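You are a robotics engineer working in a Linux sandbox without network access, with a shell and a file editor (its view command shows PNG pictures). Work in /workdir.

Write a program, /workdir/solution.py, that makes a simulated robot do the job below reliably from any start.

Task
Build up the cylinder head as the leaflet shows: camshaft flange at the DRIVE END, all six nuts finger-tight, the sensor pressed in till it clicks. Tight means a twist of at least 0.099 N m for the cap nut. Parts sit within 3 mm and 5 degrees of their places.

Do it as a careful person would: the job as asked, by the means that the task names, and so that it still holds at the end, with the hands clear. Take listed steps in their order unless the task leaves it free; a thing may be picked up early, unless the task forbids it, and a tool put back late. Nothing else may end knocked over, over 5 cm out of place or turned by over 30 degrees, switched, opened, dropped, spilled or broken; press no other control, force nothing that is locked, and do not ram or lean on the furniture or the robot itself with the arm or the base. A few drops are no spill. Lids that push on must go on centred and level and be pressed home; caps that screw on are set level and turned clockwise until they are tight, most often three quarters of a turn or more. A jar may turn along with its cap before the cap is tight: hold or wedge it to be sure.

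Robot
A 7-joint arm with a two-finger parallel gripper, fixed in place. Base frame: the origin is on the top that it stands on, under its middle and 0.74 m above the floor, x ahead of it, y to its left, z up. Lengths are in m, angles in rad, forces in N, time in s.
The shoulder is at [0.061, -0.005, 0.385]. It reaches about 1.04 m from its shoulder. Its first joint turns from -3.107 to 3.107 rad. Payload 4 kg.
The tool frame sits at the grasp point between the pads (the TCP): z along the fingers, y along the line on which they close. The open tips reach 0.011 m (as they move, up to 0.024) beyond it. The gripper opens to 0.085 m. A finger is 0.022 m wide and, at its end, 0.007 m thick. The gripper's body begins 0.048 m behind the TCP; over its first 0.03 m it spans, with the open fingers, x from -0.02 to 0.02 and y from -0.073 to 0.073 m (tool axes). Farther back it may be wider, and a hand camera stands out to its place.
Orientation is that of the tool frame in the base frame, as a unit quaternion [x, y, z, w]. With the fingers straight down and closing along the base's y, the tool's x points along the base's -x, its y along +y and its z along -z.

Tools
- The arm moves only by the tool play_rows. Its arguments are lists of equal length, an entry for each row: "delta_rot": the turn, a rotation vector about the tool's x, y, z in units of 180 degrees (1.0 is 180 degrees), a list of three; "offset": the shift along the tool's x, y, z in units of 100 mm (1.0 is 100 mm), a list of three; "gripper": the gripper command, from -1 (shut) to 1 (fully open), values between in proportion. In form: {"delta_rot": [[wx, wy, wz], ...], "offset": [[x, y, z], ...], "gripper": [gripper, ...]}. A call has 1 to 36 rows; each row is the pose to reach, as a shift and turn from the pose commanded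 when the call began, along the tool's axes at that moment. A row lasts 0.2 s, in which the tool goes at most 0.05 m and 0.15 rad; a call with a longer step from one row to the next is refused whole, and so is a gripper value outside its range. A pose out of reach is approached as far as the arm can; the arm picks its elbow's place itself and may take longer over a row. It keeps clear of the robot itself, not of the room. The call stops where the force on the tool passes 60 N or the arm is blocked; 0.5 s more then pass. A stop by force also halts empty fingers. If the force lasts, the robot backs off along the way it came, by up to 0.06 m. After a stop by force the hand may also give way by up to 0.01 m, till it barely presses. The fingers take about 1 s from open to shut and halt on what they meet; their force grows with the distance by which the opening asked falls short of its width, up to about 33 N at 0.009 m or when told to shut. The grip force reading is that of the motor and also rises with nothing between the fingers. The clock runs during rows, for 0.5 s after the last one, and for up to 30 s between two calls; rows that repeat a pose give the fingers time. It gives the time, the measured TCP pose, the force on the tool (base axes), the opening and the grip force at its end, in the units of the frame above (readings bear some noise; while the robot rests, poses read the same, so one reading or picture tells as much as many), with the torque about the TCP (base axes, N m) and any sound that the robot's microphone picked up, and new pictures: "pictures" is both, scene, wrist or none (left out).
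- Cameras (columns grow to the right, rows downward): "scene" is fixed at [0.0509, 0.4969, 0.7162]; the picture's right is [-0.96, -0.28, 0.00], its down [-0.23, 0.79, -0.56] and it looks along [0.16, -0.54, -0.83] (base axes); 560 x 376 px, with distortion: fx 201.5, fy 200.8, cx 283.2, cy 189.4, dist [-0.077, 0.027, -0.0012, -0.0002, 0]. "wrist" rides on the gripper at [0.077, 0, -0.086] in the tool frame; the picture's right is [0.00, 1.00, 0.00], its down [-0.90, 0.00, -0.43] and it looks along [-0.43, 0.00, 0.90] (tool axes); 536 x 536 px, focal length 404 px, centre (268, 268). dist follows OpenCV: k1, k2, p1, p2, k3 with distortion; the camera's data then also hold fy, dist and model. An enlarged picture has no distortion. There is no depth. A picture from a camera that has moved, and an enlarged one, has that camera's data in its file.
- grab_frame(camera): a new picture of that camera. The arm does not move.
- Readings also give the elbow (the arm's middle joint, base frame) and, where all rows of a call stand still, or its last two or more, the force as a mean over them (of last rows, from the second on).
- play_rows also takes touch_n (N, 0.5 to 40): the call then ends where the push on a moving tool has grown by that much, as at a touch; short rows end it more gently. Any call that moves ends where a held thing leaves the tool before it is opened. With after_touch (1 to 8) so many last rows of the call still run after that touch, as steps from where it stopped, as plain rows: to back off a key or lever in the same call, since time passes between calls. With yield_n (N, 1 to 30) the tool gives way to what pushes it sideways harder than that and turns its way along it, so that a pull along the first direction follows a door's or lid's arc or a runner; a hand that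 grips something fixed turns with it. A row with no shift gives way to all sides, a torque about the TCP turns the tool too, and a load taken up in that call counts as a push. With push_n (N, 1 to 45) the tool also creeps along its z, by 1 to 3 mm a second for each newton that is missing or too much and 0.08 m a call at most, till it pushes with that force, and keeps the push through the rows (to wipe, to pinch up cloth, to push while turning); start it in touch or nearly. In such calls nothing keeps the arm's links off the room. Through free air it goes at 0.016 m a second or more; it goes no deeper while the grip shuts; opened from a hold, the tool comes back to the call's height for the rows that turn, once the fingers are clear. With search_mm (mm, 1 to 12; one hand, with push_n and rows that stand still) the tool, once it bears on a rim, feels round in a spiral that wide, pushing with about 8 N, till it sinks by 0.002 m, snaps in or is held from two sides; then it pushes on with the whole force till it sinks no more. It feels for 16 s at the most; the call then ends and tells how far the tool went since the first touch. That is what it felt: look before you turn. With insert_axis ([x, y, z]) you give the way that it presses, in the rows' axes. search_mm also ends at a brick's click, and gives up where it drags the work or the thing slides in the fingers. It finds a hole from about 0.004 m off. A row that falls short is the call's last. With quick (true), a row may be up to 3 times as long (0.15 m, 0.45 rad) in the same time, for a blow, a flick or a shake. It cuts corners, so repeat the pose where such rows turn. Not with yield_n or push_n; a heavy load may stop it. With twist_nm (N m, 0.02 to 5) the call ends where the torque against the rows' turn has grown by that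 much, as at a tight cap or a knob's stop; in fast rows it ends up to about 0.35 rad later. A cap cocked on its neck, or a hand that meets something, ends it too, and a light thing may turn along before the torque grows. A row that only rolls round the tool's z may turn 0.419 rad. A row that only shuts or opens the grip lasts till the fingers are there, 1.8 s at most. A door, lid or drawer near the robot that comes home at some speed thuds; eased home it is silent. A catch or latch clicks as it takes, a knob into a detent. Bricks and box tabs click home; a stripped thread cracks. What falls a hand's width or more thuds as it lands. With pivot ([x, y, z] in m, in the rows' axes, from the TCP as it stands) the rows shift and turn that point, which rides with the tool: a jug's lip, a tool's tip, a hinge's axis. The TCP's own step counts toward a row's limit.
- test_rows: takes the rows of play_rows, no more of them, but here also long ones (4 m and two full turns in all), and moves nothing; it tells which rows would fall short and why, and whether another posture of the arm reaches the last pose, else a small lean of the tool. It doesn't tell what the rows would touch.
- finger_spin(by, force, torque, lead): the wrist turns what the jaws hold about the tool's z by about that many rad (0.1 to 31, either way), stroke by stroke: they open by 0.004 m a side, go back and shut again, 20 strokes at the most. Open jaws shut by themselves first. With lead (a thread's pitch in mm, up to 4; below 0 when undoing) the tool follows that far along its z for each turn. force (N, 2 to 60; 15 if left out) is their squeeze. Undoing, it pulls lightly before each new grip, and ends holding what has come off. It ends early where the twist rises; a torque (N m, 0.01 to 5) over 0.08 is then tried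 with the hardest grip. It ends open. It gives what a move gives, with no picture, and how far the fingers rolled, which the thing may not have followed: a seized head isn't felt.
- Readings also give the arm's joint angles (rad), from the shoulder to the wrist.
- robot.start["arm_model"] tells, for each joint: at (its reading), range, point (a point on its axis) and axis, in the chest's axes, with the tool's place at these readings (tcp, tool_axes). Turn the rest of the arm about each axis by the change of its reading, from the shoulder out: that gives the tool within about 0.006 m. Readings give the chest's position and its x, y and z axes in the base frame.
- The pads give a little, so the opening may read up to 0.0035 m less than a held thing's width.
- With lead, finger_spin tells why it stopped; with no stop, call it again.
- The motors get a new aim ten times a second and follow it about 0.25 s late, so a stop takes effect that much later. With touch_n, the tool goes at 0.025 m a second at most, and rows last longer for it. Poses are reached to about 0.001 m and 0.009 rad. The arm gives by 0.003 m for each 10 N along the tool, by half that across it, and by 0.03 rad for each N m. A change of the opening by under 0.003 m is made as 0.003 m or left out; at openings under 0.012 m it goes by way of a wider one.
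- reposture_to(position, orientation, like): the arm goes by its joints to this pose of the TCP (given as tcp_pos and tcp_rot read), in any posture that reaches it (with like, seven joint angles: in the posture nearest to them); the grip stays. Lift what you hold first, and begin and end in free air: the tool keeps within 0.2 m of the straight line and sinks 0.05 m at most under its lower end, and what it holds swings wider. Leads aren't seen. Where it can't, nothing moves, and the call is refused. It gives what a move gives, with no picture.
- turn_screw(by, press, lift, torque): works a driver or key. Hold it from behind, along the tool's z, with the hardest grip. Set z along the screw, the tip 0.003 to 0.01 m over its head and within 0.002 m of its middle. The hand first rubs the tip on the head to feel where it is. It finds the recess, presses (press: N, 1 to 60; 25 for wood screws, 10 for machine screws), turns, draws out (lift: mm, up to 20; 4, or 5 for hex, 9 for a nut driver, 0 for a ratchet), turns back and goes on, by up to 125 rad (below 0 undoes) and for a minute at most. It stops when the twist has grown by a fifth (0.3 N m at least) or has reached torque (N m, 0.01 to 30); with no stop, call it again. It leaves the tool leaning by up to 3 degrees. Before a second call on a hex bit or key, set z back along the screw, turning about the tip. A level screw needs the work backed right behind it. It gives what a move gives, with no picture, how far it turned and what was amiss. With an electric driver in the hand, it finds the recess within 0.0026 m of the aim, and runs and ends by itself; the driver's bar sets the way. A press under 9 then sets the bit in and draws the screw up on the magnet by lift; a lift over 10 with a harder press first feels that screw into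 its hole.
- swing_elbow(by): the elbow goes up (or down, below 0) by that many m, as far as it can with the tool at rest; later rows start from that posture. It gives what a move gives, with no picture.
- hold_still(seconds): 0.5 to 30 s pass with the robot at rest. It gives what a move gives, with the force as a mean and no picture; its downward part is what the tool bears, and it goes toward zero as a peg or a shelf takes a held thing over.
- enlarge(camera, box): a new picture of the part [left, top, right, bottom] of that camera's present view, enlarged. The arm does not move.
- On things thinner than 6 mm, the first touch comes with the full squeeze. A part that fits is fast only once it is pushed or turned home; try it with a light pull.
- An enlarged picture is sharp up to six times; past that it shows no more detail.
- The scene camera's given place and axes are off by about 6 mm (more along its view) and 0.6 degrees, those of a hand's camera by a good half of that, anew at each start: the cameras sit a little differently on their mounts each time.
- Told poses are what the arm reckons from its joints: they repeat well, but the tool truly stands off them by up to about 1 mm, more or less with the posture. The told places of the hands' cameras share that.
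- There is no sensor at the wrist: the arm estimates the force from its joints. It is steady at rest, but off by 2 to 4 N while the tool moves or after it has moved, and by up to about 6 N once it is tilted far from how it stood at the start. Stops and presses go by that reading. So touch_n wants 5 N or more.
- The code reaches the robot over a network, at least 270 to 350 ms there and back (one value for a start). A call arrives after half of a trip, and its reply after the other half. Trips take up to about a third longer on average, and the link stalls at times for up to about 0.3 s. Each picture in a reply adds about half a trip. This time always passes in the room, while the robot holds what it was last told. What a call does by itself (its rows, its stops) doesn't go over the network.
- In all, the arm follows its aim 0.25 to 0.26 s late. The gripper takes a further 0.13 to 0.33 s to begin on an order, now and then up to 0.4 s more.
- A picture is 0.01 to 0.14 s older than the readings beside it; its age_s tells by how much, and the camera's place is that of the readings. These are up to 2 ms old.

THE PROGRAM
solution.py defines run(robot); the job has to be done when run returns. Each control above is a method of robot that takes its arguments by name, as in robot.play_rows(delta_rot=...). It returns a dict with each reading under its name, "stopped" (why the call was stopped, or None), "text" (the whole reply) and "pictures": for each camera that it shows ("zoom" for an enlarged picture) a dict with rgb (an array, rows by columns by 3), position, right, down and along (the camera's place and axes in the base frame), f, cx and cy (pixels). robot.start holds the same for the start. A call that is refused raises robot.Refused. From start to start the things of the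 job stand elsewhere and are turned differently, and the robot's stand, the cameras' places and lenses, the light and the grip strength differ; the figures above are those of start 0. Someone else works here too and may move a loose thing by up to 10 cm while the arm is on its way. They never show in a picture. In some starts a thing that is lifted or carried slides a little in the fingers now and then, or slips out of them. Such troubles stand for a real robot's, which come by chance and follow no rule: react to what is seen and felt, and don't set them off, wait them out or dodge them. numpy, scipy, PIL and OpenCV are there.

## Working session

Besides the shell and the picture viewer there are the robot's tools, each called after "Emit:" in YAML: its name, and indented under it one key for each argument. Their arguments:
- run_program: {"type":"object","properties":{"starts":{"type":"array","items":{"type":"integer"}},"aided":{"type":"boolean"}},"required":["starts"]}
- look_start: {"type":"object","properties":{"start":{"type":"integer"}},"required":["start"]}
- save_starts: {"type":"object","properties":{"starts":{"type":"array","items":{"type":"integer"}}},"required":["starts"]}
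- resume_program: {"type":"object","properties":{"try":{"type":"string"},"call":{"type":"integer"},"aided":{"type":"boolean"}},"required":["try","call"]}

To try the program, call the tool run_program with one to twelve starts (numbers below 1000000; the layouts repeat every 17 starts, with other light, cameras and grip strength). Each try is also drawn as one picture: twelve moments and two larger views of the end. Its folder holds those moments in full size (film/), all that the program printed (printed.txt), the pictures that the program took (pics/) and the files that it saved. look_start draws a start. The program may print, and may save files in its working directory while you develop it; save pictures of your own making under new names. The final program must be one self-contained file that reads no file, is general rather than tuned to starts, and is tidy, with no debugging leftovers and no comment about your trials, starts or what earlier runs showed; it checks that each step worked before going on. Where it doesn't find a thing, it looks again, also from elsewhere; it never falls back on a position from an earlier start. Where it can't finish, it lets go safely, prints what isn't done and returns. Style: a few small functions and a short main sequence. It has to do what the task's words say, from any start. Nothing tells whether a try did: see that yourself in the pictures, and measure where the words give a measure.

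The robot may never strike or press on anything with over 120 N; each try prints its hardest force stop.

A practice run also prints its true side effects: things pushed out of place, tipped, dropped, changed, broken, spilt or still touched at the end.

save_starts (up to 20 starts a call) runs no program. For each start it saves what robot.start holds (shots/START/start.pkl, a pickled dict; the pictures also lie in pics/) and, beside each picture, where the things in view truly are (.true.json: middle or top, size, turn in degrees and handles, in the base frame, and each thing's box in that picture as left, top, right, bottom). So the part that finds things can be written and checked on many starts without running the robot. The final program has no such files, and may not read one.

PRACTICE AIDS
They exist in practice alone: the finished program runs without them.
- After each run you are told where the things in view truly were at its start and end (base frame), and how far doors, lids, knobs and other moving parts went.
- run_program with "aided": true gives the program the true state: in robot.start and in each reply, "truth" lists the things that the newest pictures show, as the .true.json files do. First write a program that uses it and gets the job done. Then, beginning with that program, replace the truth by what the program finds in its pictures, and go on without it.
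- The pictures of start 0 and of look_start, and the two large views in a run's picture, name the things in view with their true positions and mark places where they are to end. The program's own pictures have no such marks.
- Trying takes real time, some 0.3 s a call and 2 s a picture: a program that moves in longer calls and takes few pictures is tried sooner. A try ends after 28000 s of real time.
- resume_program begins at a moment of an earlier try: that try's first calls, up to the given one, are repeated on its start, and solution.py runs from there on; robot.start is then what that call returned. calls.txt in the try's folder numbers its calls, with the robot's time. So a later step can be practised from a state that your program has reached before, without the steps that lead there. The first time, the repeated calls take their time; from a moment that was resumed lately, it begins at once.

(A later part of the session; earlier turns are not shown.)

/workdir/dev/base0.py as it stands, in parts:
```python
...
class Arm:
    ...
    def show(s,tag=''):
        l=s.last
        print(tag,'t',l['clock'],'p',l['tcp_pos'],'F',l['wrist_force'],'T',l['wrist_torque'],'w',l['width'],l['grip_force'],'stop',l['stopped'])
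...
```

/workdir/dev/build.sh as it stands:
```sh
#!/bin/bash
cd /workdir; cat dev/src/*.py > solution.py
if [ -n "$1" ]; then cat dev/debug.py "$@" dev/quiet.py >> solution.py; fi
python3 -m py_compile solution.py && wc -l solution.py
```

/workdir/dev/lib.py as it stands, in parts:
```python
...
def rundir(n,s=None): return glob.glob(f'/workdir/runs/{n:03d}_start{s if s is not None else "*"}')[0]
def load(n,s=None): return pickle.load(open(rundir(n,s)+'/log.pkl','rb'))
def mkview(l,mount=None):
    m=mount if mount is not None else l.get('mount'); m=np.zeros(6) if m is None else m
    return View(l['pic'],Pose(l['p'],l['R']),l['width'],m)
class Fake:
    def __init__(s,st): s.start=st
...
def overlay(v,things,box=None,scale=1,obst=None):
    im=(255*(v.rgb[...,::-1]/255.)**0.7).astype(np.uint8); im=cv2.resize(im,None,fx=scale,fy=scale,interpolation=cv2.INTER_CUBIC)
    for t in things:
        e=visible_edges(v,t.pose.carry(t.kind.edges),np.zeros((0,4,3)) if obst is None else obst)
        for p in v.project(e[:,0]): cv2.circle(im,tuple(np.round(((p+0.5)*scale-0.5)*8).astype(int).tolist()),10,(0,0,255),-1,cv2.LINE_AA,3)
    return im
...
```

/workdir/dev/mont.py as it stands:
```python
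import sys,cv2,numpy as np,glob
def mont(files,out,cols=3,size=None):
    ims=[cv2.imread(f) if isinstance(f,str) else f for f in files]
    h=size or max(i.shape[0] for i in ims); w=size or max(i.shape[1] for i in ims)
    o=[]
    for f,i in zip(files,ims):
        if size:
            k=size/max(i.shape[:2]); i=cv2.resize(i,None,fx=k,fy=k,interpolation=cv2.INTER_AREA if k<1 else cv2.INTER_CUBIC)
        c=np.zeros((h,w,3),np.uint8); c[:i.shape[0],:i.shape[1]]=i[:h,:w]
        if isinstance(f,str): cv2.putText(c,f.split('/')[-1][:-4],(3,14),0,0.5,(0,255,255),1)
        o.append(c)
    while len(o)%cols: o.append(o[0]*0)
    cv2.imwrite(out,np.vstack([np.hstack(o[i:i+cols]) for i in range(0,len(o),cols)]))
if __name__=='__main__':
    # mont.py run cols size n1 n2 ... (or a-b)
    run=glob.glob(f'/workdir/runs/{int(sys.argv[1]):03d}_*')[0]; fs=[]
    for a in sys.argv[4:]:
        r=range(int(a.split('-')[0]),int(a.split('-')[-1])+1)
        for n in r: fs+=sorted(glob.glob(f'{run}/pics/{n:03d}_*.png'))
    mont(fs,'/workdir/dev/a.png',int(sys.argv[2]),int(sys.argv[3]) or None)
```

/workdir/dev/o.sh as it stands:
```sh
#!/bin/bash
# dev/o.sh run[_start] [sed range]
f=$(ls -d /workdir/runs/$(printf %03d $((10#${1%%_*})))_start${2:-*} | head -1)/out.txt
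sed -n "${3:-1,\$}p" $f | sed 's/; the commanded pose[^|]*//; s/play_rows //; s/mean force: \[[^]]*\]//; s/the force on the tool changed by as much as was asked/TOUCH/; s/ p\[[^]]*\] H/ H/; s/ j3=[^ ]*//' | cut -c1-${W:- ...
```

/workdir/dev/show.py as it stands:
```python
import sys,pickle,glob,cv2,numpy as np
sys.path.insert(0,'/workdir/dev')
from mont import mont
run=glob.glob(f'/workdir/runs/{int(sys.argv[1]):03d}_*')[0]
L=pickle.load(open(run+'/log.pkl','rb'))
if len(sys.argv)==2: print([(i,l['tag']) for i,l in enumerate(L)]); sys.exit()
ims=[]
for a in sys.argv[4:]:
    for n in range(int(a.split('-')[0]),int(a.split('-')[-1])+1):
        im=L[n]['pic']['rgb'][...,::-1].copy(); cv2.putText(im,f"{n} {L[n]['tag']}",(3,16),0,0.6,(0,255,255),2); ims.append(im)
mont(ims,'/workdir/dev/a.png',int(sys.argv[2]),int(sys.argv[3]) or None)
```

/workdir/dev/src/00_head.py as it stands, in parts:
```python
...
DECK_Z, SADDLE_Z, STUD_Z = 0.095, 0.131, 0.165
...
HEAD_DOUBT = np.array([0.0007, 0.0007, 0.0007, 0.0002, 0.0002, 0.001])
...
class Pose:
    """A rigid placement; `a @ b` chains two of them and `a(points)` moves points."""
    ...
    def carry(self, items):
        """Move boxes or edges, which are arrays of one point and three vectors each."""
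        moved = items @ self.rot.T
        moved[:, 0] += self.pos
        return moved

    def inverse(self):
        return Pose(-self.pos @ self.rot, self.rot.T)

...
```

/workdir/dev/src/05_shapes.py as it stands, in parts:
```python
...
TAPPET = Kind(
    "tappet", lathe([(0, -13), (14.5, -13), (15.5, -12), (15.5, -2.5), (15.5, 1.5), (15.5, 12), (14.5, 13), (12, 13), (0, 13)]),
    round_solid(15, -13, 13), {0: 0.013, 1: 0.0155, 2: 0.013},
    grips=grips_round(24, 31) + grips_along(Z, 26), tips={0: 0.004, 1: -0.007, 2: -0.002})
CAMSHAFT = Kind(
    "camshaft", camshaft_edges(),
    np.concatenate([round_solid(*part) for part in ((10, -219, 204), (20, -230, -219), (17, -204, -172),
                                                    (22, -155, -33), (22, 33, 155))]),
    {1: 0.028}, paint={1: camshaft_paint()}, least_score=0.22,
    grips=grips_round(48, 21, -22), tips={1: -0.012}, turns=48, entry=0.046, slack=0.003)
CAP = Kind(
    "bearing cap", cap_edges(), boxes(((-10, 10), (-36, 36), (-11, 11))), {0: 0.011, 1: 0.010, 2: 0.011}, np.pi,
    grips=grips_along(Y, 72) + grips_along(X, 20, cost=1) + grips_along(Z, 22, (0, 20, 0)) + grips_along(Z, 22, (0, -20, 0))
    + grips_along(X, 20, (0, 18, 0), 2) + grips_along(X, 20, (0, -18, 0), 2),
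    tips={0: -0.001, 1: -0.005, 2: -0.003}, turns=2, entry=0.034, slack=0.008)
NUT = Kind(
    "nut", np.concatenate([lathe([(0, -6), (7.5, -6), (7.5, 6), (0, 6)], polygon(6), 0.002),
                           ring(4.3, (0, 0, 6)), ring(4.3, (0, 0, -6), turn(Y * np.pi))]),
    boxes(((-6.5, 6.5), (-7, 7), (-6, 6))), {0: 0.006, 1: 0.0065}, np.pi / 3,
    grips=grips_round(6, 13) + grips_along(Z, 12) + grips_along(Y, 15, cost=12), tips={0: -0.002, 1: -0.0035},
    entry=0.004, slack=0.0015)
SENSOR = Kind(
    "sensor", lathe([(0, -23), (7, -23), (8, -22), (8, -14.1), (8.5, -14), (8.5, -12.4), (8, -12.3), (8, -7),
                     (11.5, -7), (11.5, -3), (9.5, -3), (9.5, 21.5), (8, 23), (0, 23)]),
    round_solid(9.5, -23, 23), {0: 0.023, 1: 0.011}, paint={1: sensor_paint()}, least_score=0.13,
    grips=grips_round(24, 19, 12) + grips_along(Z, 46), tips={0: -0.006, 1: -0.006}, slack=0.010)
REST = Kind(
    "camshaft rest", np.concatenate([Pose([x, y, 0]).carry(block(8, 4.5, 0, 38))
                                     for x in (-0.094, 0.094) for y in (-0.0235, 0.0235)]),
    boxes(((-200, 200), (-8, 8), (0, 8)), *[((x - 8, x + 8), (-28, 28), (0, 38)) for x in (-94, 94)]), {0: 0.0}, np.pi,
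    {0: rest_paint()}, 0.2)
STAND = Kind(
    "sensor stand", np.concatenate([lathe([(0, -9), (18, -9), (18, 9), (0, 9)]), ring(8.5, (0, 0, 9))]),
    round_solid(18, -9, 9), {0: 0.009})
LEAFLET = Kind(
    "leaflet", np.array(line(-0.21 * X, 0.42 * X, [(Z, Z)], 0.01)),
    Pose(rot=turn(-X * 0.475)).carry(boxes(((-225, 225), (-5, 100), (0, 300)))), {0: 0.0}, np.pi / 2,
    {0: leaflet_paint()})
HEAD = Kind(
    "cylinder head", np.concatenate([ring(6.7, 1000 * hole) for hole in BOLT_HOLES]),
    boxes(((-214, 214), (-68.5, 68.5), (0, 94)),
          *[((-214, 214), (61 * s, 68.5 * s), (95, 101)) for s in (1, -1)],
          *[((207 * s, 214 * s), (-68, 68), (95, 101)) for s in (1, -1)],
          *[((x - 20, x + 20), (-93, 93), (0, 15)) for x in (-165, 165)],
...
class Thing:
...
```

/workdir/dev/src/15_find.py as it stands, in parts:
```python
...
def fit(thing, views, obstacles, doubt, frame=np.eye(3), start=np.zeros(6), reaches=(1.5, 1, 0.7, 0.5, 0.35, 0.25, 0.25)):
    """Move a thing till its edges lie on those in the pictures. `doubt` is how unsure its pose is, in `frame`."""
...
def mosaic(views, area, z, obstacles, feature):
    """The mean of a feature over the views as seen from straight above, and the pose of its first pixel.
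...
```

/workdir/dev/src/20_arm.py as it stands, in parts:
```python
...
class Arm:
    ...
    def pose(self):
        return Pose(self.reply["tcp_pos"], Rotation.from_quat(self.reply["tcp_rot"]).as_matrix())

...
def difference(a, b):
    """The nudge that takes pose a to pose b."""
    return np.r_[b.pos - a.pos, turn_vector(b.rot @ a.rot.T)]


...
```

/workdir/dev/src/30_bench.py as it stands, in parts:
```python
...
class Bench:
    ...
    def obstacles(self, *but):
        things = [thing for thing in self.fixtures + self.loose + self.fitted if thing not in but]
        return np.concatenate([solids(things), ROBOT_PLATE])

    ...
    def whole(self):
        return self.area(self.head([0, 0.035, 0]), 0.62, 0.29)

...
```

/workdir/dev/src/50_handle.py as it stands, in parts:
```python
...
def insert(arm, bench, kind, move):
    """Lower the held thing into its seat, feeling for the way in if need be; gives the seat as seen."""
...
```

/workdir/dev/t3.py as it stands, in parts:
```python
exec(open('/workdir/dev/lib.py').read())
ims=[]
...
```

```bash
cd /workdir && cat > dev/debug.py <<'EOF'
# ---- development only
import pickle, time, sys
LOG=[]; SEEN={}
cv2.setNumThreads(1)
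np.set_printoptions(precision=4,suppress=True,linewidth=170)
_Arm,_Bench=Arm,Bench
class Arm(_Arm):
    def __init__(s,robot): _Arm.__init__(s,robot); SEEN['arm']=s
class Bench(_Bench):
    def __init__(s): _Bench.__init__(s); SEEN['bench']=s
def dump_things(L): return [(t.kind.name,t.pose.pos,t.pose.rot,t.score) for t in L]
def state():
    b=SEEN.get('bench')
    return None if b is None else dict(head=(b.head.pos,b.head.rot),fixtures=dump_things(b.fixtures),loose=dump_things(b.loose),fitted=dump_things(b.fitted))
class Spy:
    def __init__(s,robot): s.r=robot; s.start=robot.start; s.Refused=robot.Refused; s.last=robot.start; s.n=0; s.t0=time.time()
    def __getattr__(s,name):
        def f(**kw):
            s.n+=1
            r=getattr(s.r,name)(**kw)
            fr=sys._getframe(1); st=[]
            while fr and len(st)<6: st.append(fr.f_code.co_name); fr=fr.f_back
            st=[n for n in st if n not in('play','look','<listcomp>','<genexpr>')]
            if name in('grab_frame','enlarge'):
                pic=dict(list(r['pictures'].values())[0]); rgb=pic.pop('rgb')
                cv2.imwrite(f'p{len(LOG)}.jpg',rgb[...,::-1],[cv2.IMWRITE_JPEG_QUALITY,97,cv2.IMWRITE_JPEG_SAMPLING_FACTOR,cv2.IMWRITE_JPEG_SAMPLING_FACTOR_444])
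                LOG.append(dict(tag=f'c{s.n} '+st[0],pic=pic,p=np.array(s.last['tcp_pos']),R=Rotation.from_quat(s.last['tcp_rot']).as_matrix(),width=s.last['width'],truth=r.get('truth'),mount=SEEN['arm'].mount.copy(),call=s.n,state=state()))
                print(f'  [{s.n}] pic {len(LOG)-1} {st[0]}')
                if len(LOG)%10==0: pickle.dump(LOG,open('log.pkl','wb'))
            elif name!='test_rows':
                s.last=r
                known=('clock','tcp_','wrist_','width','grip_force','joint angles','elbow','joints allow','chest')
                extra=[l for l in r['text'].split('\n') if not l.startswith(known)]
                o=' '.join(f'{k}={v}' for k,v in kw.items() if k not in('delta_rot','offset','gripper','position','orientation','like','insert_axis'))
                if name=='play_rows': o+=f" n{len(kw['gripper'])}"
                else: o=name+' '+o
                h=SEEN['bench'].head; R=Rotation.from_quat(r['tcp_rot']).as_matrix()
                e='H'+str((h.inverse()(r['tcp_pos'])*1000).round(1).tolist()).replace(' ','')
                print(f"  [{s.n}] {st[0]}<{st[1]} {o} t{r['clock']:.0f} {e} L{np.degrees(np.arccos(min(1,-R[2,2]))):.0f} F{np.round(r['wrist_force']).astype(int).tolist()} w{r['width']*1000:.1f} j3={r['joint angles'][2]:.1f} j7={r['joint angles'][6]:.1f}".replace(', ',','),' | '.join(extra))
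            return r
        return f
EOF
cat > dev/quiet.py <<'EOF'
_run=run
def run(robot):
    import contextlib,traceback
    spy=Spy(robot); tb=None
    with open('out.txt','w',buffering=1) as f, contextlib.redirect_stdout(f):
        try: _run(spy)
        except Exception: tb=traceback.format_exc(); print(tb)
    LOG.append(dict(tag='meta',start={k:v for k,v in robot.start.items() if k!='pictures'},scene=robot.start['pictures']['scene']['position'],state=state(),mount=SEEN['arm'].mount))
    pickle.dump(LOG,open('log.pkl','wb'))
    L=[l for l in open('out.txt') if not l.startswith(' ')]
    print(''.join(L[-8:])[-600:], 'real',round(time.time()-spy.t0),'calls',spy.n)
EOF
python3 - <<'EOF'
s=open('/workdir/dev/lib.py').read()
s=s.replace("def load(n,s=None): return pickle.load(open(rundir(n,s)+'/log.pkl','rb'))","""def load(n,s=None):
    d=rundir(n,s); L=pickle.load(open(d+'/log.pkl','rb'))
    for i,l in enumerate(L):
        if 'pic' in l and 'rgb' not in l['pic']: l['pic']['rgb']=cv2.imread(f'{d}/p{i}.jpg')[...,::-1].copy()
    return L""")
s+='''
ALLK={k.name:k for k in (TAPPET,CAMSHAFT,CAP,NUT,SENSOR,REST,STAND,LEAFLET,HEAD)}
def bench_at(l):
    d=l['state']; b=Bench(); b.head=Pose(*d['head'])
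    for k in ('fixtures','loose','fitted'): setattr(b,k,[Thing(ALLK[n],Pose(p,R),sc) for n,p,R,sc in d[k]])
    b.spots=[(a.pose.pos + c.pose.pos) / 2 * [1, 1, 0] for a, c in itertools.combinations(b.loose, 2)]
    return b
'''
open('/workdir/dev/lib.py','w').write(s)
open('/workdir/dev/show.py','w').write('''import sys,pickle,glob,cv2,numpy as np
sys.path.insert(0,'/workdir/dev')
from mont import mont
# show.py run[_start] cols size idx[-idx][:x,y,r] ...
a=sys.argv[1].split('_'); run=glob.glob(f'/workdir/runs/{int(a[0]):03d}_start'+(a[1] if len(a)>1 else '*'))[0]
ims=[]
for a in sys.argv[4:]:
    a,*crop=a.split(':')
    for n in range(int(a.split('-')[0]),int(a.split('-')[-1])+1):
        im=cv2.imread(f'{run}/p{n}.jpg')
        if crop:
            x,y,r=map(int,crop[0].split(',')); im=cv2.resize(np.pad(im,((r,r),(r,r),(0,0)))[y:y+2*r,x:x+2*r],(536,536),interpolation=cv2.INTER_CUBIC)
        im=(255*(im/255.)**0.8).astype(np.uint8); cv2.putText(im,str(n),(3,26),0,1,(0,255,255),2); ims.append(im)
mont(ims,'/workdir/dev/a.png',int(sys.argv[2]),int(sys.argv[3]) or None)
''')
open('/workdir/dev/o.sh','w').write('''#!/bin/bash
# dev/o.sh run[_start] [sed range]
r=${1%%_*}; s='*'; [[ $1 == *_* ]] && s=${1##*_}
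f=$(ls -d /workdir/runs/$(printf %03d $((10#$r)))_start$s | head -1)/out.txt
sed -n "${2:-1,\\$}p" $f | sed 's/; the commanded pose[^|]*//; s/mean force: \\[[^]]*\\]//; s/the force on the tool changed by as much as was asked/TOUCH/; s/ j3=[^ ]*//' | cut -c1-${W:-220}
''')
EOF
touch dev/none.py; dev/build.sh dev/none.py
```

```text
1314 solution.py
```

Emit:
run_program:
  starts: [3]

```text
start 3: the program ran to its end; ended at 778 s after 271 calls; force stops 0; side effects: none; picture: runs/022_start3/film.png
truly, at the start (base frame, m): bucket tappet middle [0.554, -0.235, 0.013], turned -45.0 degrees; bucket tappet middle [0.403, -0.119, 0.016], turned 8.0 degrees; bucket tappet middle [0.228, -0.09, 0.013], turned 43.0 degrees; bucket tappet middle [0.273, -0.354, 0.013], turned -27.0 degrees; bucket tappet middle [0.418, -0.191, 0.016], turned -12.0 degrees; bucket tappet middle [0.547, -0.119, 0.013], turned 39.0 degrees; bucket tappet middle [0.393, -0.247, 0.016], turned -26.0 degrees; bucket tappet middle [0.461, -0.346, 0.013], turned -126.0 degrees; camshaft middle [0.519, 0.188, 0.034], turned 91.0 degrees; bearing cap middle [0.16, 0.58, 0.011], turned -20.0 degrees; bearing cap middle [0.466, 0.487, 0.014], turned 33.0 degrees; bearing cap middle [0.398, 0.402, 0.013], turned -62.0 degrees; cap nut middle [0.355, 0.619, 0.006], turned -173.0 degrees; camshaft sensor middle [0.303, -0.207, 0.014], turned 115.0 degrees
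truly, at the end (base frame, m): bucket tappet middle [0.325, 0.048, 0.092], turned 28.0 degrees; bucket tappet middle [0.325, 0.12, 0.092], turned -117.0 degrees; bucket tappet middle [0.366, -0.35, 0.013], turned -47.0 degrees; bucket tappet middle [0.325, 0.084, 0.092], turned 108.0 degrees; bucket tappet middle [0.356, -0.167, 0.016], turned -9.0 degrees; bucket tappet middle [0.325, 0.012, 0.092], turned -37.0 degrees; bucket tappet middle [0.393, -0.247, 0.016], turned -26.0 degrees; bucket tappet middle [0.466, -0.273, 0.019], turned -24.0 degrees; camshaft middle [0.519, 0.188, 0.034], turned 91.0 degrees; bearing cap middle [0.16, 0.58, 0.011], turned -20.0 degrees; bearing cap middle [0.466, 0.487, 0.014], turned 33.0 degrees; bearing cap middle [0.398, 0.402, 0.013], turned -62.0 degrees; cap nut middle [0.355, 0.619, 0.006], turned -173.0 degrees; camshaft sensor middle [0.303, -0.207, 0.014], turned 115.0 degrees; sensor stand middle [0.342, -0.127, 0.012], turned 90.0 degrees
the tappet is not home; trying again
the tappet does not go in; trying again
the tappet does not go in; trying again
the tappet does not go in; trying again
the tappet does not go in; trying again
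the tappet does not go in; trying again
the tappet does not go in; trying again
Stopped: the tappet would not go into its place. Not fitted: {'tappet': 5, 'camshaft': 1, 'bearing cap': 3, 'nut': 6, 'sensor': 1}
 real 741 calls 271
```

```bash
cd /workdir && ls runs/022*/ | head -8 | tr '\n' ' '; W=190 dev/o.sh 22 | grep -v 'raise_elbow' | sed -n '24,130p'
```

```text
calls.txt film film.png log.pkl out.txt p0.jpg p1.jpg p10.jpg   [25] pic 11 view_from_above
  [26] move<travel  n12 t53 H[77.6,135.5,308.8] L25 F[-1,-2,-1] w85.3 j7=1.9 
  [28] pic 12 view_from_above
  [29] move<travel  n23 t77 H[-279.1,-221.7,96.0] L0 F[0,0,-1] w47.3 j7=0.2 
  [30] pic 13 look_at
  [31] move<grasp  n1 t79 H[-278.4,-222.4,82.0] L0 F[0,0,0] w47.3 j7=0.2 
  [32] feel<grasp touch_n=8 n4 t82 H[-278.8,-222.3,41.4] L0 F[0,0,0] w47.3 j7=0.3 
  [33] grip<grasp  n1 t83 H[-278.5,-222.0,41.9] L0 F[0,0,-1] w30.7 j7=0.3 
  [34] move<travel  n18 t88 H[-148.0,0.7,155.1] L0 F[0,1,-1] w30.7 j7=-0.9 
  [35] pic 14 carry
 held tappet 0.57 [ 0.8 -0.5  0.2 -1.7 -7.5  0.2]
 head 0.51 [ 0.3 -0.   0.3 -0.   0.  -0. ]
  [36] move<insert  n1 t90 H[-147.1,0.7,141.2] L0 F[1,-1,-1] w30.7 j7=-0.8 
  [37] feel<insert touch_n=6 n3 t92 H[-147.4,0.5,120.7] L0 F[2,0,1] w30.4 j7=-0.7 stopped in row 3: TOUCH
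 left 0.5
  [38] grip<release  n1 t93 H[-147.4,0.6,120.6] L0 F[1,0,0] w41.1 j7=-0.7 
  [39] move<release  n2 t94 H[-146.2,0.2,175.7] L0 F[2,-1,0] w41.1 j7=-1.0 
  [40] pic 15 check_seated
 seated tappet 0.44 [-0.8 -1.1  1.7 -0.  -0.  13.7]
  [41] move<travel  n17 t100 H[-393.8,-227.9,97.6] L0 F[0,0,0] w47.3 j7=0.6 
  [42] pic 16 look_at
  [43] move<grasp  n1 t102 H[-394.6,-230.1,82.5] L0 F[0,1,0] w47.3 j7=0.6 
  [44] feel<grasp touch_n=8 n5 t104 H[-393.8,-229.5,42.2] L0 F[0,-1,-1] w47.3 j7=0.6 
  [45] grip<grasp  n1 t106 H[-394.0,-229.6,42.3] L0 F[0,0,-1] w30.7 j7=0.6 
  [46] move<travel  n17 t110 H[-112.2,0.7,155.7] L0 F[1,-1,0] w30.7 j7=1.1 
  [47] pic 17 carry
 held tappet 0.57 [ 0.1 -0.6  0.7 -2.8 -1.1  0.3]
 head 0.71 [-0.5  0.   0.1 -0.  -0.  -0.1]
  [48] move<insert  n1 t112 H[-112.5,-0.1,141.9] L0 F[1,-1,0] w30.7 j7=1.1 
  [49] feel<insert touch_n=6 n3 t114 H[-112.1,0.0,120.9] L0 F[1,0,2] w30.7 j7=1.1 stopped in row 3: TOUCH
 left 0.4
  [50] grip<release  n1 t115 H[-112.0,0.0,120.9] L0 F[1,-1,0] w41.6 j7=1.1 
  [51] move<release  n2 t117 H[-112.4,0.4,176.3] L0 F[2,-1,0] w41.6 j7=1.2 
  [52] pic 18 check_seated
 seated tappet 0.59 [-0.7  1.4  2.7  0.   0.  20.6]
the tappet is not home; trying again
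  [53] fit_part<run  n2 t119 H[-112.3,0.1,231.7] L0 F[1,-1,-2] w41.6 j7=1.3 
  [54] move<travel  n6 t121 H[-111.3,1.5,177.1] L0 F[0,1,-1] w47.6 j7=1.2 
  [55] pic 19 look_at
  [56] move<grasp  n1 t123 H[-110.7,1.2,163.7] L0 F[0,-1,0] w47.6 j7=1.1 
  [57] feel<grasp touch_n=8 n5 t126 H[-110.3,1.0,123.0] L0 F[0,0,1] w47.6 j7=1.1 
  [58] grip<grasp  n1 t128 H[-110.2,0.4,123.6] L0 F[2,1,-1] w30.7 j7=1.1 
  [59] move<travel  n6 t130 H[-111.9,-0.2,155.5] L0 F[1,-1,-1] w30.7 j7=0.9 
  [60] pic 20 carry
 held tappet 0.55 [-1.4 -0.6  2.3 -6.7 17.2 -0.4]
 head 0.74 [-0.6 -0.2  0.1 -0.  -0.   0.3]
  [61] move<insert  n1 t131 H[-110.9,-1.4,143.6] L1 F[1,0,0] w30.7 j7=0.9 
  [62] feel<insert touch_n=6 n3 t133 H[-110.2,-0.8,123.3] L1 F[0,-1,1] w30.7 j7=0.9 stopped in row 3: TOUCH
 left 1.2
  [63] grip<release  n1 t135 H[-110.2,-0.8,123.2] L1 F[0,-1,0] w41.6 j7=0.9 
  [64] move<release  n2 t136 H[-110.6,-0.9,178.7] L1 F[1,0,-1] w41.6 j7=0.9 
  [65] pic 21 check_seated
 seated tappet 0.59 [  0.    0.7   1.7   0.    0.  -25.4]
  [66] move<travel  n19 t142 H[-505.4,-133.8,95.6] L0 F[-1,-2,0] w47.3 j7=0.2 
  [67] pic 22 look_at
  [68] move<grasp  n1 t144 H[-506.1,-134.9,81.1] L0 F[1,-1,-1] w47.3 j7=0.2 
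  [69] feel<grasp touch_n=8 n4 t147 H[-505.7,-135.0,41.3] L0 F[0,-2,0] w47.3 j7=0.3 
  [70] grip<grasp  n1 t148 H[-505.8,-135.2,41.8] L0 F[0,-2,0] w30.7 j7=0.3 
  [71] move<travel  n21 t151 H[-334.6,-151.3,90.4] L0 F[-1,-1,-1] w0.0 j7=0.4 stopped in row 8: the held thing left the tool
the tappet slipped out of the fingers; trying again
  [72] fit_part<run  n2 t152 H[-334.3,-151.2,145.6] L0 F[0,-1,-2] w0.0 j7=0.4 
  [73] move<travel  n8 t155 H[-247.4,-119.9,289.0] L25 F[0,-1,0] w84.8 j7=0.1 
  [74] pic 23 view_from_above
  [75] move<travel  n8 t158 H[-397.8,-124.0,288.8] L26 F[-1,0,0] w84.8 j7=0.2 
  [76] pic 24 view_from_above
  [77] move<travel  n7 t160 H[-322.6,-180.8,289.3] L26 F[0,-1,-1] w84.8 j7=0.2 
  [78] pic 25 view_from_above
  [79] move<travel  n13 t168 H[-514.4,52.9,95.6] L0 F[1,-1,0] w47.3 j7=0.4 
  [80] pic 26 look_at
  [81] move<grasp  n1 t170 H[-514.0,51.7,81.8] L0 F[-1,0,0] w46.8 j7=0.4 
  [82] feel<grasp touch_n=8 n4 t173 H[-514.1,51.9,42.1] L0 F[1,-1,0] w46.8 j7=0.4 
  [83] grip<grasp  n1 t175 H[-514.1,51.8,42.5] L0 F[1,-1,0] w30.4 j7=0.5 
  [84] move<travel  n25 t180 H[-76.1,-0.2,154.6] L0 F[0,0,0] w30.4 j7=0.8 
  [85] pic 27 carry
 held tappet 0.56 [ 0.6 -0.5  1.9 -5.7  0.8  0.4]
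 head 0.67 [-0.4  0.   0.2  0.  -0.  -0.2]
  [86] move<insert  n1 t182 H[-76.4,0.0,142.2] L0 F[0,-2,0] w30.4 j7=0.8 
  [87] feel<insert touch_n=6 n3 t184 H[-76.4,-0.2,122.6] L0 F[-2,-1,0] w30.4 j7=0.8 stopped in row 3: TOUCH
 left 0.8
  [88] grip<release  n1 t186 H[-76.3,-0.2,122.5] L1 F[-1,0,0] w41.1 j7=0.8 
  [89] move<release  n2 t187 H[-76.7,-0.8,177.7] L0 F[0,-1,0] w41.1 j7=0.8 
  [90] pic 28 check_seated
 seated tappet 0.6 [  0.3   1.2   2.2   0.    0.  -23.9]
  [91] move<travel  n16 t193 H[-351.6,-92.4,98.1] L0 F[0,-1,0] w47.3 j7=0.4 
  [92] pic 29 look_at
  [93] move<grasp  n1 t195 H[-350.5,-94.6,84.5] L0 F[0,0,1] w47.3 j7=0.4 
  [94] feel<grasp touch_n=8 n4 t197 H[-350.6,-94.3,45.3] L0 F[-1,0,-2] w47.3 j7=0.5 
  [95] grip<grasp  n1 t199 H[-350.6,-94.3,45.5] L0 F[-1,0,-1] w0.0 j7=0.5 
  [96] grip<grasp  n1 t201 H[-350.6,-94.3,45.5] L0 F[-1,0,-1] w47.3 j7=0.5 
the fingers did not close well on the tappet; trying again
  [97] fit_part<run  n2 t202 H[-350.1,-93.8,100.0] L0 F[0,-1,-1] w47.3 j7=0.5 
  [98] move<travel  n10 t206 H[-278.3,-78.0,99.2] L0 F[-2,0,0] w47.3 j7=-0.1 
  [99] pic 30 look_at
  [100] move<grasp  n1 t208 H[-279.2,-79.0,84.8] L0 F[0,-1,0] w47.3 j7=-0.1 
  [101] feel<grasp touch_n=8 n4 t210 H[-279.1,-78.7,44.3] L0 F[1,-1,1] w47.3 j7=-0.0 
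  [102] grip<grasp  n1 t212 H[-279.0,-78.5,44.5] L0 F[0,-1,1] w30.7 j7=-0.0 
  [103] move<travel  n24 t217 H[-39.9,1.1,154.6] L0 F[0,0,-1] w30.7 j7=0.9 
  [104] pic 31 carry
 held tappet 0.55 [ 0.5 -0.6 -0.2 -5.2 -3.1 -0.1]
 head 0.65 [-0.5  0.1  0.4 -0.  -0.  -0.1]
  [105] move<insert  n1 t219 H[-40.4,0.5,140.6] L0 F[0,0,-2] w30.7 j7=0.9 
  [106] feel<insert touch_n=6 n3 t221 H[-39.9,-0.5,120.4] L0 F[0,-2,1] w30.7 j7=0.9 stopped in row 3: TOUCH
 left 0.5
  [107] grip<release  n1 t223 H[-39.8,-0.5,120.4] L0 F[0,-1,0] w41.6 j7=0.9 
  [108] move<release  n2 t224 H[-40.9,-0.5,175.2] L0 F[0,-2,-2] w41.6 j7=0.9 
  [109] pic 32 check_seated
 seated tappet 0.58 [ 0.   1.6  2.4 -0.   0.  -5.9]
```

```bash
cd /workdir && W=230 dev/o.sh 22 | grep -v 'raise_elbow' | sed -n '131,175p'; grep -n 'held\|head\|left' runs/022*/out.txt | tail -24 | cut -c1-80
```

```text
the tappet is not home; trying again
  [110] fit_part<run  n2 t226 H[-40.0,-0.5,231.0] L0 F[0,-2,-1] w41.6 j7=1.0 
  [111] move<travel  n26 t233 H[-251.8,96.8,96.0] L15 F[0,0,0] w47.6 j7=0.3 
  [112] pic 33 look_at
  [113] move<grasp  n1 t235 H[-252.5,95.6,82.6] L15 F[0,0,2] w47.6 j7=0.3 
  [114] feel<grasp touch_n=8 n5 t238 H[-252.1,95.8,42.6] L15 F[0,-2,0] w47.6 j7=0.4 
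  [115] grip<grasp  n1 t240 H[-252.5,95.6,43.0] L15 F[0,-1,0] w30.7 j7=0.4 
  [116] move<travel  n15 t244 H[-42.3,0.1,155.1] L15 F[-1,-2,0] w30.7 j7=-0.8 
  [117] pic 34 carry
 held tappet 0.56 [ 0.3 -0.6  1.  -1.  -6.7  0.7]
 head 0.7 [ 0.5 -0.1  0.3  0.   0.   0.1]
  [118] move<insert  n1 t245 H[-42.4,-0.5,147.4] L15 F[0,-1,16] w30.7 j7=-0.7 
  [119] feel<insert touch_n=6 n3 t246 H[-42.3,-0.6,146.9] L14 F[0,0,-1] w30.7 j7=-0.8 stopped in row 1: TOUCH
  [120] push<insert push_n=10 search_mm=4 n2 t264 H[-41.4,-0.9,145.3] L15 F[-1,2,9] w30.7 j7=-0.7  | the tool went since the first touch: [0.0004, 0.001, -0.0002]
 left 24.1
  [121] move<insert  n1 t265 H[-41.5,-1.2,145.2] L15 F[-2,1,18] w30.7 j7=-0.7 
  [122] move<insert  n1 t266 H[-41.5,-0.9,145.0] L15 F[-1,4,27] w30.7 j7=-0.7 
  [123] feel<insert touch_n=6 n3 t268 H[-42.9,-0.7,136.6] L15 F[-1,-2,1] w30.7 j7=-0.7 stopped in row 2: TOUCH
  [124] push<insert push_n=10 search_mm=4 n2 t285 H[-41.4,-0.7,134.1] L14 F[-1,-4,9] w30.7 j7=-0.7  | the tool went since the first touch: [-0.0007, 0.0018, -0.0006]
 left 12.9
  [125] move<insert  n1 t286 H[-40.8,-1.1,140.1] L14 F[0,-1,-1] w30.7 j7=-0.7 
  [126] move<insert  n1 t287 H[-42.9,-0.8,142.7] L15 F[0,1,-1] w30.7 j7=-0.7 
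  [127] feel<insert touch_n=6 n3 t289 H[-42.3,-0.5,134.2] L15 F[0,-1,1] w30.7 j7=-0.7 stopped in row 2: TOUCH
  [128] push<insert push_n=10 search_mm=4 n2 t306 H[-41.7,-1.3,133.5] L15 F[-2,0,9] w30.7 j7=-0.6  | the tool went since the first touch: [0.0011, 0.0006, -0.0004]
 left 12.3
  [129] move<insert  n1 t307 H[-42.1,-1.8,140.1] L15 F[-2,-1,-1] w30.7 j7=-0.7 
  [130] move<travel  n16 t312 H[-340.4,-225.8,72.0] L15 F[0,-2,0] w30.7 j7=-0.3 
  [131] pic 35 carry
 held tappet 0.18 [-0.9 -0.1  0.9 -0.1  3.7  0.2]
  [132] move<set_aside  n1 t313 H[-339.6,-225.9,60.6] L15 F[0,-1,0] w30.7 j7=-0.3 
  [133] feel<set_aside touch_n=6 n3 t315 H[-339.4,-226.2,38.6] L15 F[-1,0,0] w30.7 j7=-0.3 
  [134] grip<release  n1 t316 H[-339.4,-226.1,38.8] L15 F[-1,-1,0] w41.1 j7=-0.3 
  [135] move<release  n2 t318 H[-338.5,-226.5,93.7] L15 F[1,-1,0] w41.1 j7=-0.4 
the tappet does not go in; trying again
  [136] fit_part<run  n2 t319 H[-339.1,-225.7,148.9] L15 F[0,-2,-1] w41.1 j7=-0.4 
  [137] move<travel  n7 t322 H[-336.4,-225.1,96.1] L1 F[-1,0,0] w47.3 j7=-0.2 
  [138] pic 36 look_at
  [139] move<travel  n10 t326 H[-340.0,-221.6,97.4] L0 F[0,-1,0] w47.3 j7=0.4 
  [140] pic 37 look_at
  [141] move<grasp  n1 t328 H[-339.2,-221.6,82.3] L0 F[0,-2,0] w47.3 j7=0.4 
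  [142] feel<grasp touch_n=8 n4 t330 H[-339.1,-221.9,42.7] L0 F[0,0,2] w47.3 j7=0.4 
  [143] grip<grasp  n1 t332 H[-339.1,-222.0,43.2] L0 F[0,0,2] w30.7 j7=0.4 
  [144] move<travel  n18 t337 H[-40.9,0.4,155.9] L0 F[0,0,0] w30.7 j7=-1.3 
  [145] pic 38 carry
 held tappet 0.61 [-0.1 -0.5  0.9  0.6 -4.8  0.5]
210: held tappet 0.6 [ 0.2 -0.5  1.8 -1.9 -9.4  0.3]
211: head 0.71 [ 0.4  0.1  0.1 -0.   0.  -0.1]
215: left 25.7
220: left 6.2
225: left 6.5
229: held tappet 0.17 [ -0.   -0.   -0.2   0.2 -16.5   0.2]
245: held tappet 0.54 [ 0.2 -0.1  0.3 -5.3  0.6  0.1]
246: head 0.65 [-0.3 -0.1  0.1  0.  -0.   0. ]
250: left 25.4
255: left 23.2
260: left 20.5
264: held tappet 0.26 [  -0.4   -0.3    1.6    0.4 -109.6    0.4]
278: held tappet 0.55 [ 0.5 -0.4  0.4 -3.8 -3.1 -0. ]
279: head 0.65 [-0.1  0.   0.5 -0.  -0.  -0.1]
283: left 24.7
288: left 23.9
293: left 21.4
297: held tappet 0.35 [ -0.3  -0.2  -0.1  -1.8 -11.2   0.6]
311: held tappet 0.54 [-0.4 -0.7  0.7 -5.3 -3.2 -0.2]
312: head 0.6 [-0.4 -0.1  0.5  0.  -0.  -0. ]
316: left 24.7
321: left 15.3
326: left 14.6
330: held tappet 0.23 [ -0.4  -0.2   1.9  -2.2 -57.7   0.5]
```

```bash
cd /workdir && python3 dev/show.py 22 4 380 15 18 28 32-36
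```

```text
(no output)
```

View /workdir/dev/a.png

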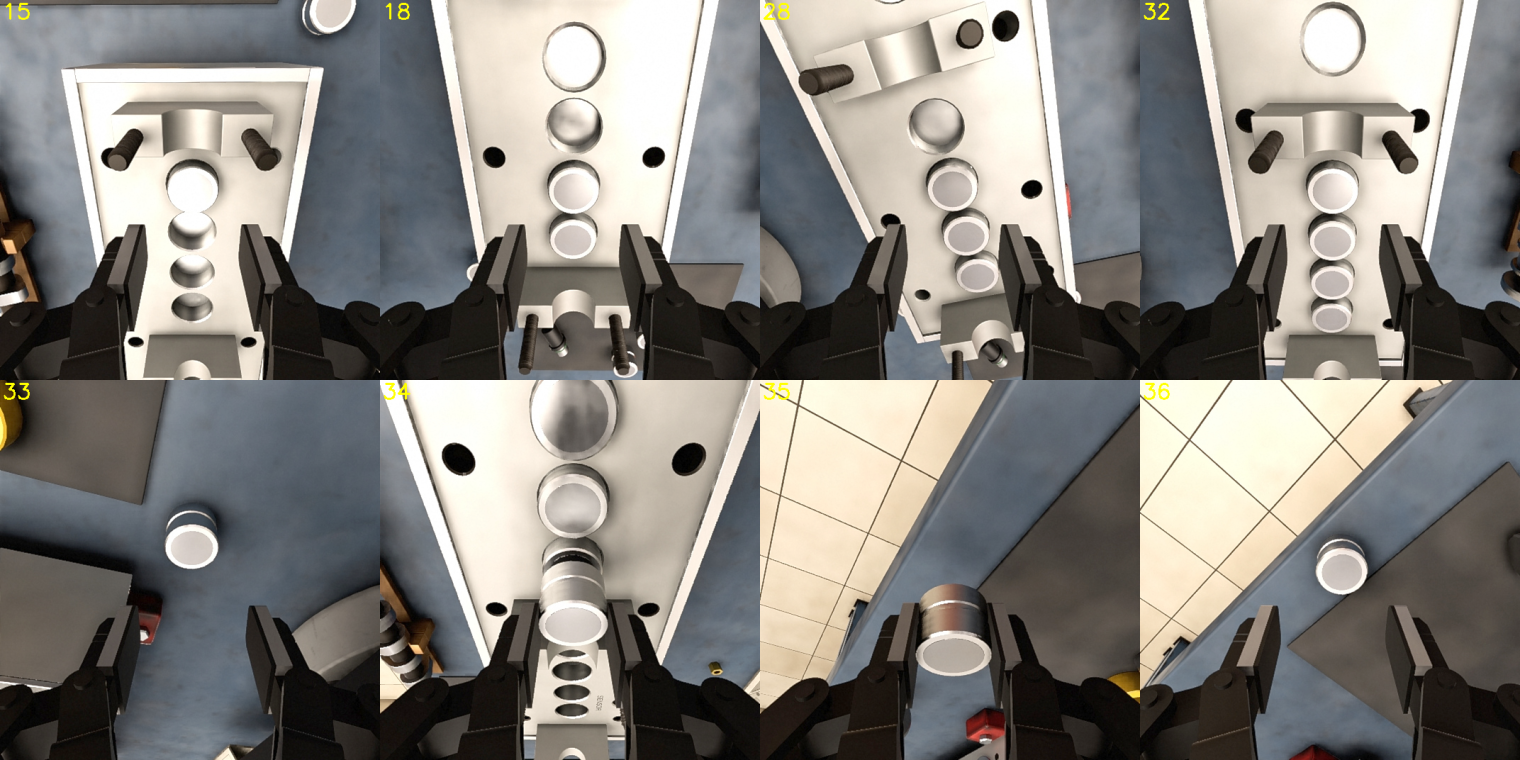

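```bash
cd /workdir && cat > dev/t3.py <<'EOF'
exec(open('/workdir/dev/lib.py').read())
L=load(22); V=[mkview(l,L[-1]['mount']) for l in L[:13]]; b=bench_at(L[13])
im,corner=mosaic(V,b.whole(),0,b.obstacles(),lambda rgb:rgb.astype(np.float32))
e,_=mosaic(V,b.whole(),0,b.obstacles(),edge_field)
m=np.hypot(*cv2.GaussianBlur(e,(0,0),2).transpose(2,0,1))
out=np.vstack([(255*(im[::-1,:,::-1]/255)**0.7).astype(np.uint8),cv2.cvtColor((m[::-1]*600).clip(0,255).astype(np.uint8),cv2.COLOR_GRAY2BGR)])
cv2.imwrite('dev/a.png',out)
EOF
python3 dev/t3.py
```

```text
(no output)
```

View /workdir/dev/a.png

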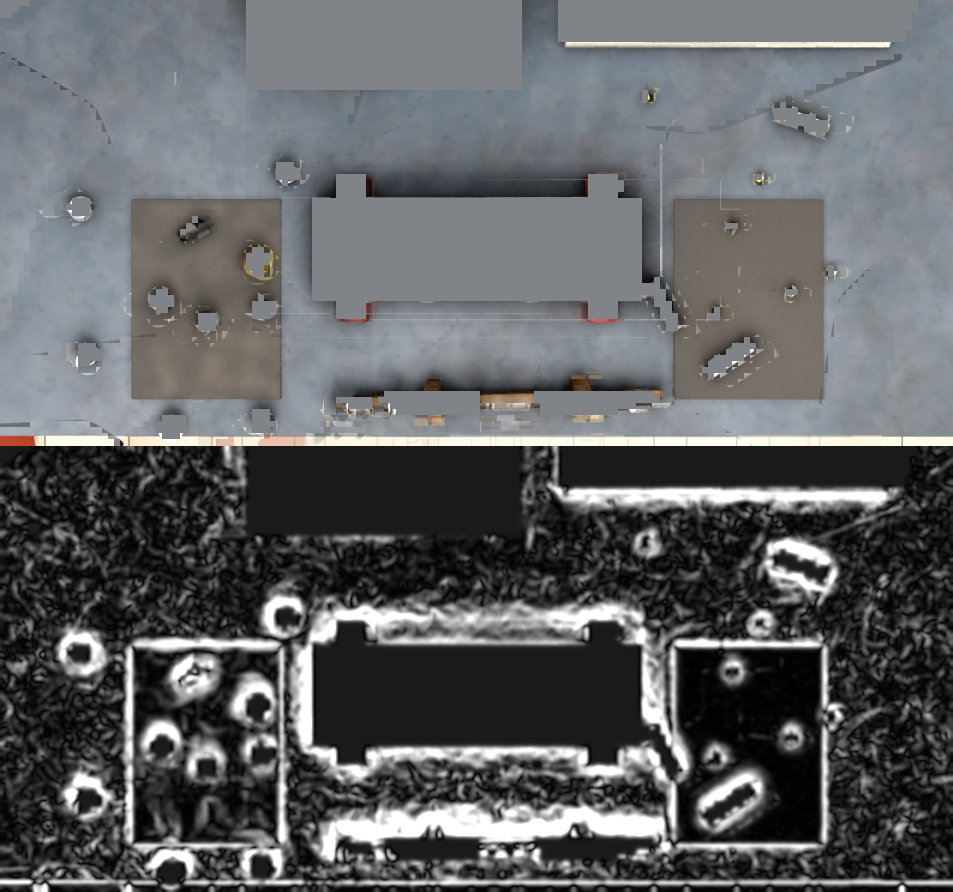

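```bash
cd /workdir && cat > dev/t3.py <<'EOF'
exec(open('/workdir/dev/lib.py').read())
L=load(22)
D=np.array([0.0002,0.0002,0.003,0.02,0.02,0.05])
for i,xs in ((15,(-148,-112,-76)),(18,(-148,-112,-76,-40)),(21,(-148,-112,-76)),(28,(-112,-76,-40)),(32,(-76,-40,40))):
    v=mkview(L[i]); b=bench_at(L[i])
    head=fit(Thing(HEAD,b.head),[v],b.obstacles(),HEAD_DOUBT)
    print(i,'head',round(head.score,2),(difference(b.head,head.pose)*1000).round(1))
    for x in xs:
        seat=head.pose@Pose([x/1000,0,DECK_Z-0.003]); obs=HEAD.solid; obs=head.pose.carry(obs)
        t=fit(Thing(TAPPET,seat),[v],obs,D)
        print('   ',x,round(t.score,2),(difference(seat,t.pose)*1000).round(1))
v=mkview(L[32]); b=bench_at(L[32]);head=fit(Thing(HEAD,b.head),[v],b.obstacles(),HEAD_DOUBT).pose
im=overlay(v,[Thing(TAPPET,head@Pose([x/1000,0,DECK_Z-0.003])) for x in (-40,-76)]+[Thing(HEAD,head)],scale=4,obst=head.carry(HEAD.solid))
cv2.imwrite('dev/a.png',im[600:1500,400:1750])
EOF
python3 dev/t3.py
```

```text
15 head 0.65 [ 0.4  0.1  0.6  0.   0.  -0.2]
    -148 0.39 [-0.1  0.  -0.2  6.7 -7.7 -8. ]
    -112 0.13 [ 0.1 -0.  -1.2  1.6  6.9 -1.8]
    -76 0.17 [ 0.1 -0.   0.3 -0.1  4.   2.3]
18 head 0.73 [-0.4 -0.1  0.2 -0.  -0.  -0.1]
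    -148 0.62 [ -0.2   0.   -0.  -10.2 -17.9  -3.1]
    -112 0.56 [ -0.1  -0.    0.6  -6.3  -4.3 -12.6]
    -76 0.26 [-0.1  0.1 -0.4 -3.7 -1.2  4.4]
    -40 0.49 [ -0.    0.1   2.4 -12.8  -3.9  -2.8]
21 head 0.75 [-0.6 -0.   0.  -0.  -0.   0.3]
    -148 0.61 [ -0.2   0.1   0.1 -13.4 -15.6  -5.1]
    -112 0.59 [ 0.   0.   0.7 -4.1  2.7 -5.3]
    -76 0.24 [-0.   0.  -0.8 -1.4 -0.7  5.9]
28 head 0.7 [-0.4  0.2  0.2 -0.  -0.  -0.1]
    -112 0.61 [  0.   -0.    0.7  -7.1  -1.1 -15. ]
    -76 0.59 [ 0.1 -0.   0.6 -2.5  7.7 -7. ]
    -40 0.26 [-0.   0.  -0.7 -1.4 -3.3  8.4]
32 head 0.66 [-0.4 -0.   0.2  0.  -0.   0.1]
    -76 0.61 [ 0.1  0.   0.6 -9.  -1.4  1.9]
    -40 0.57 [  0.1   0.1   0.1 -17.2   3.2  -3.7]
    40 0.44 [-0.  -0.1  2.5 17.2 -3.7  3.1]
```

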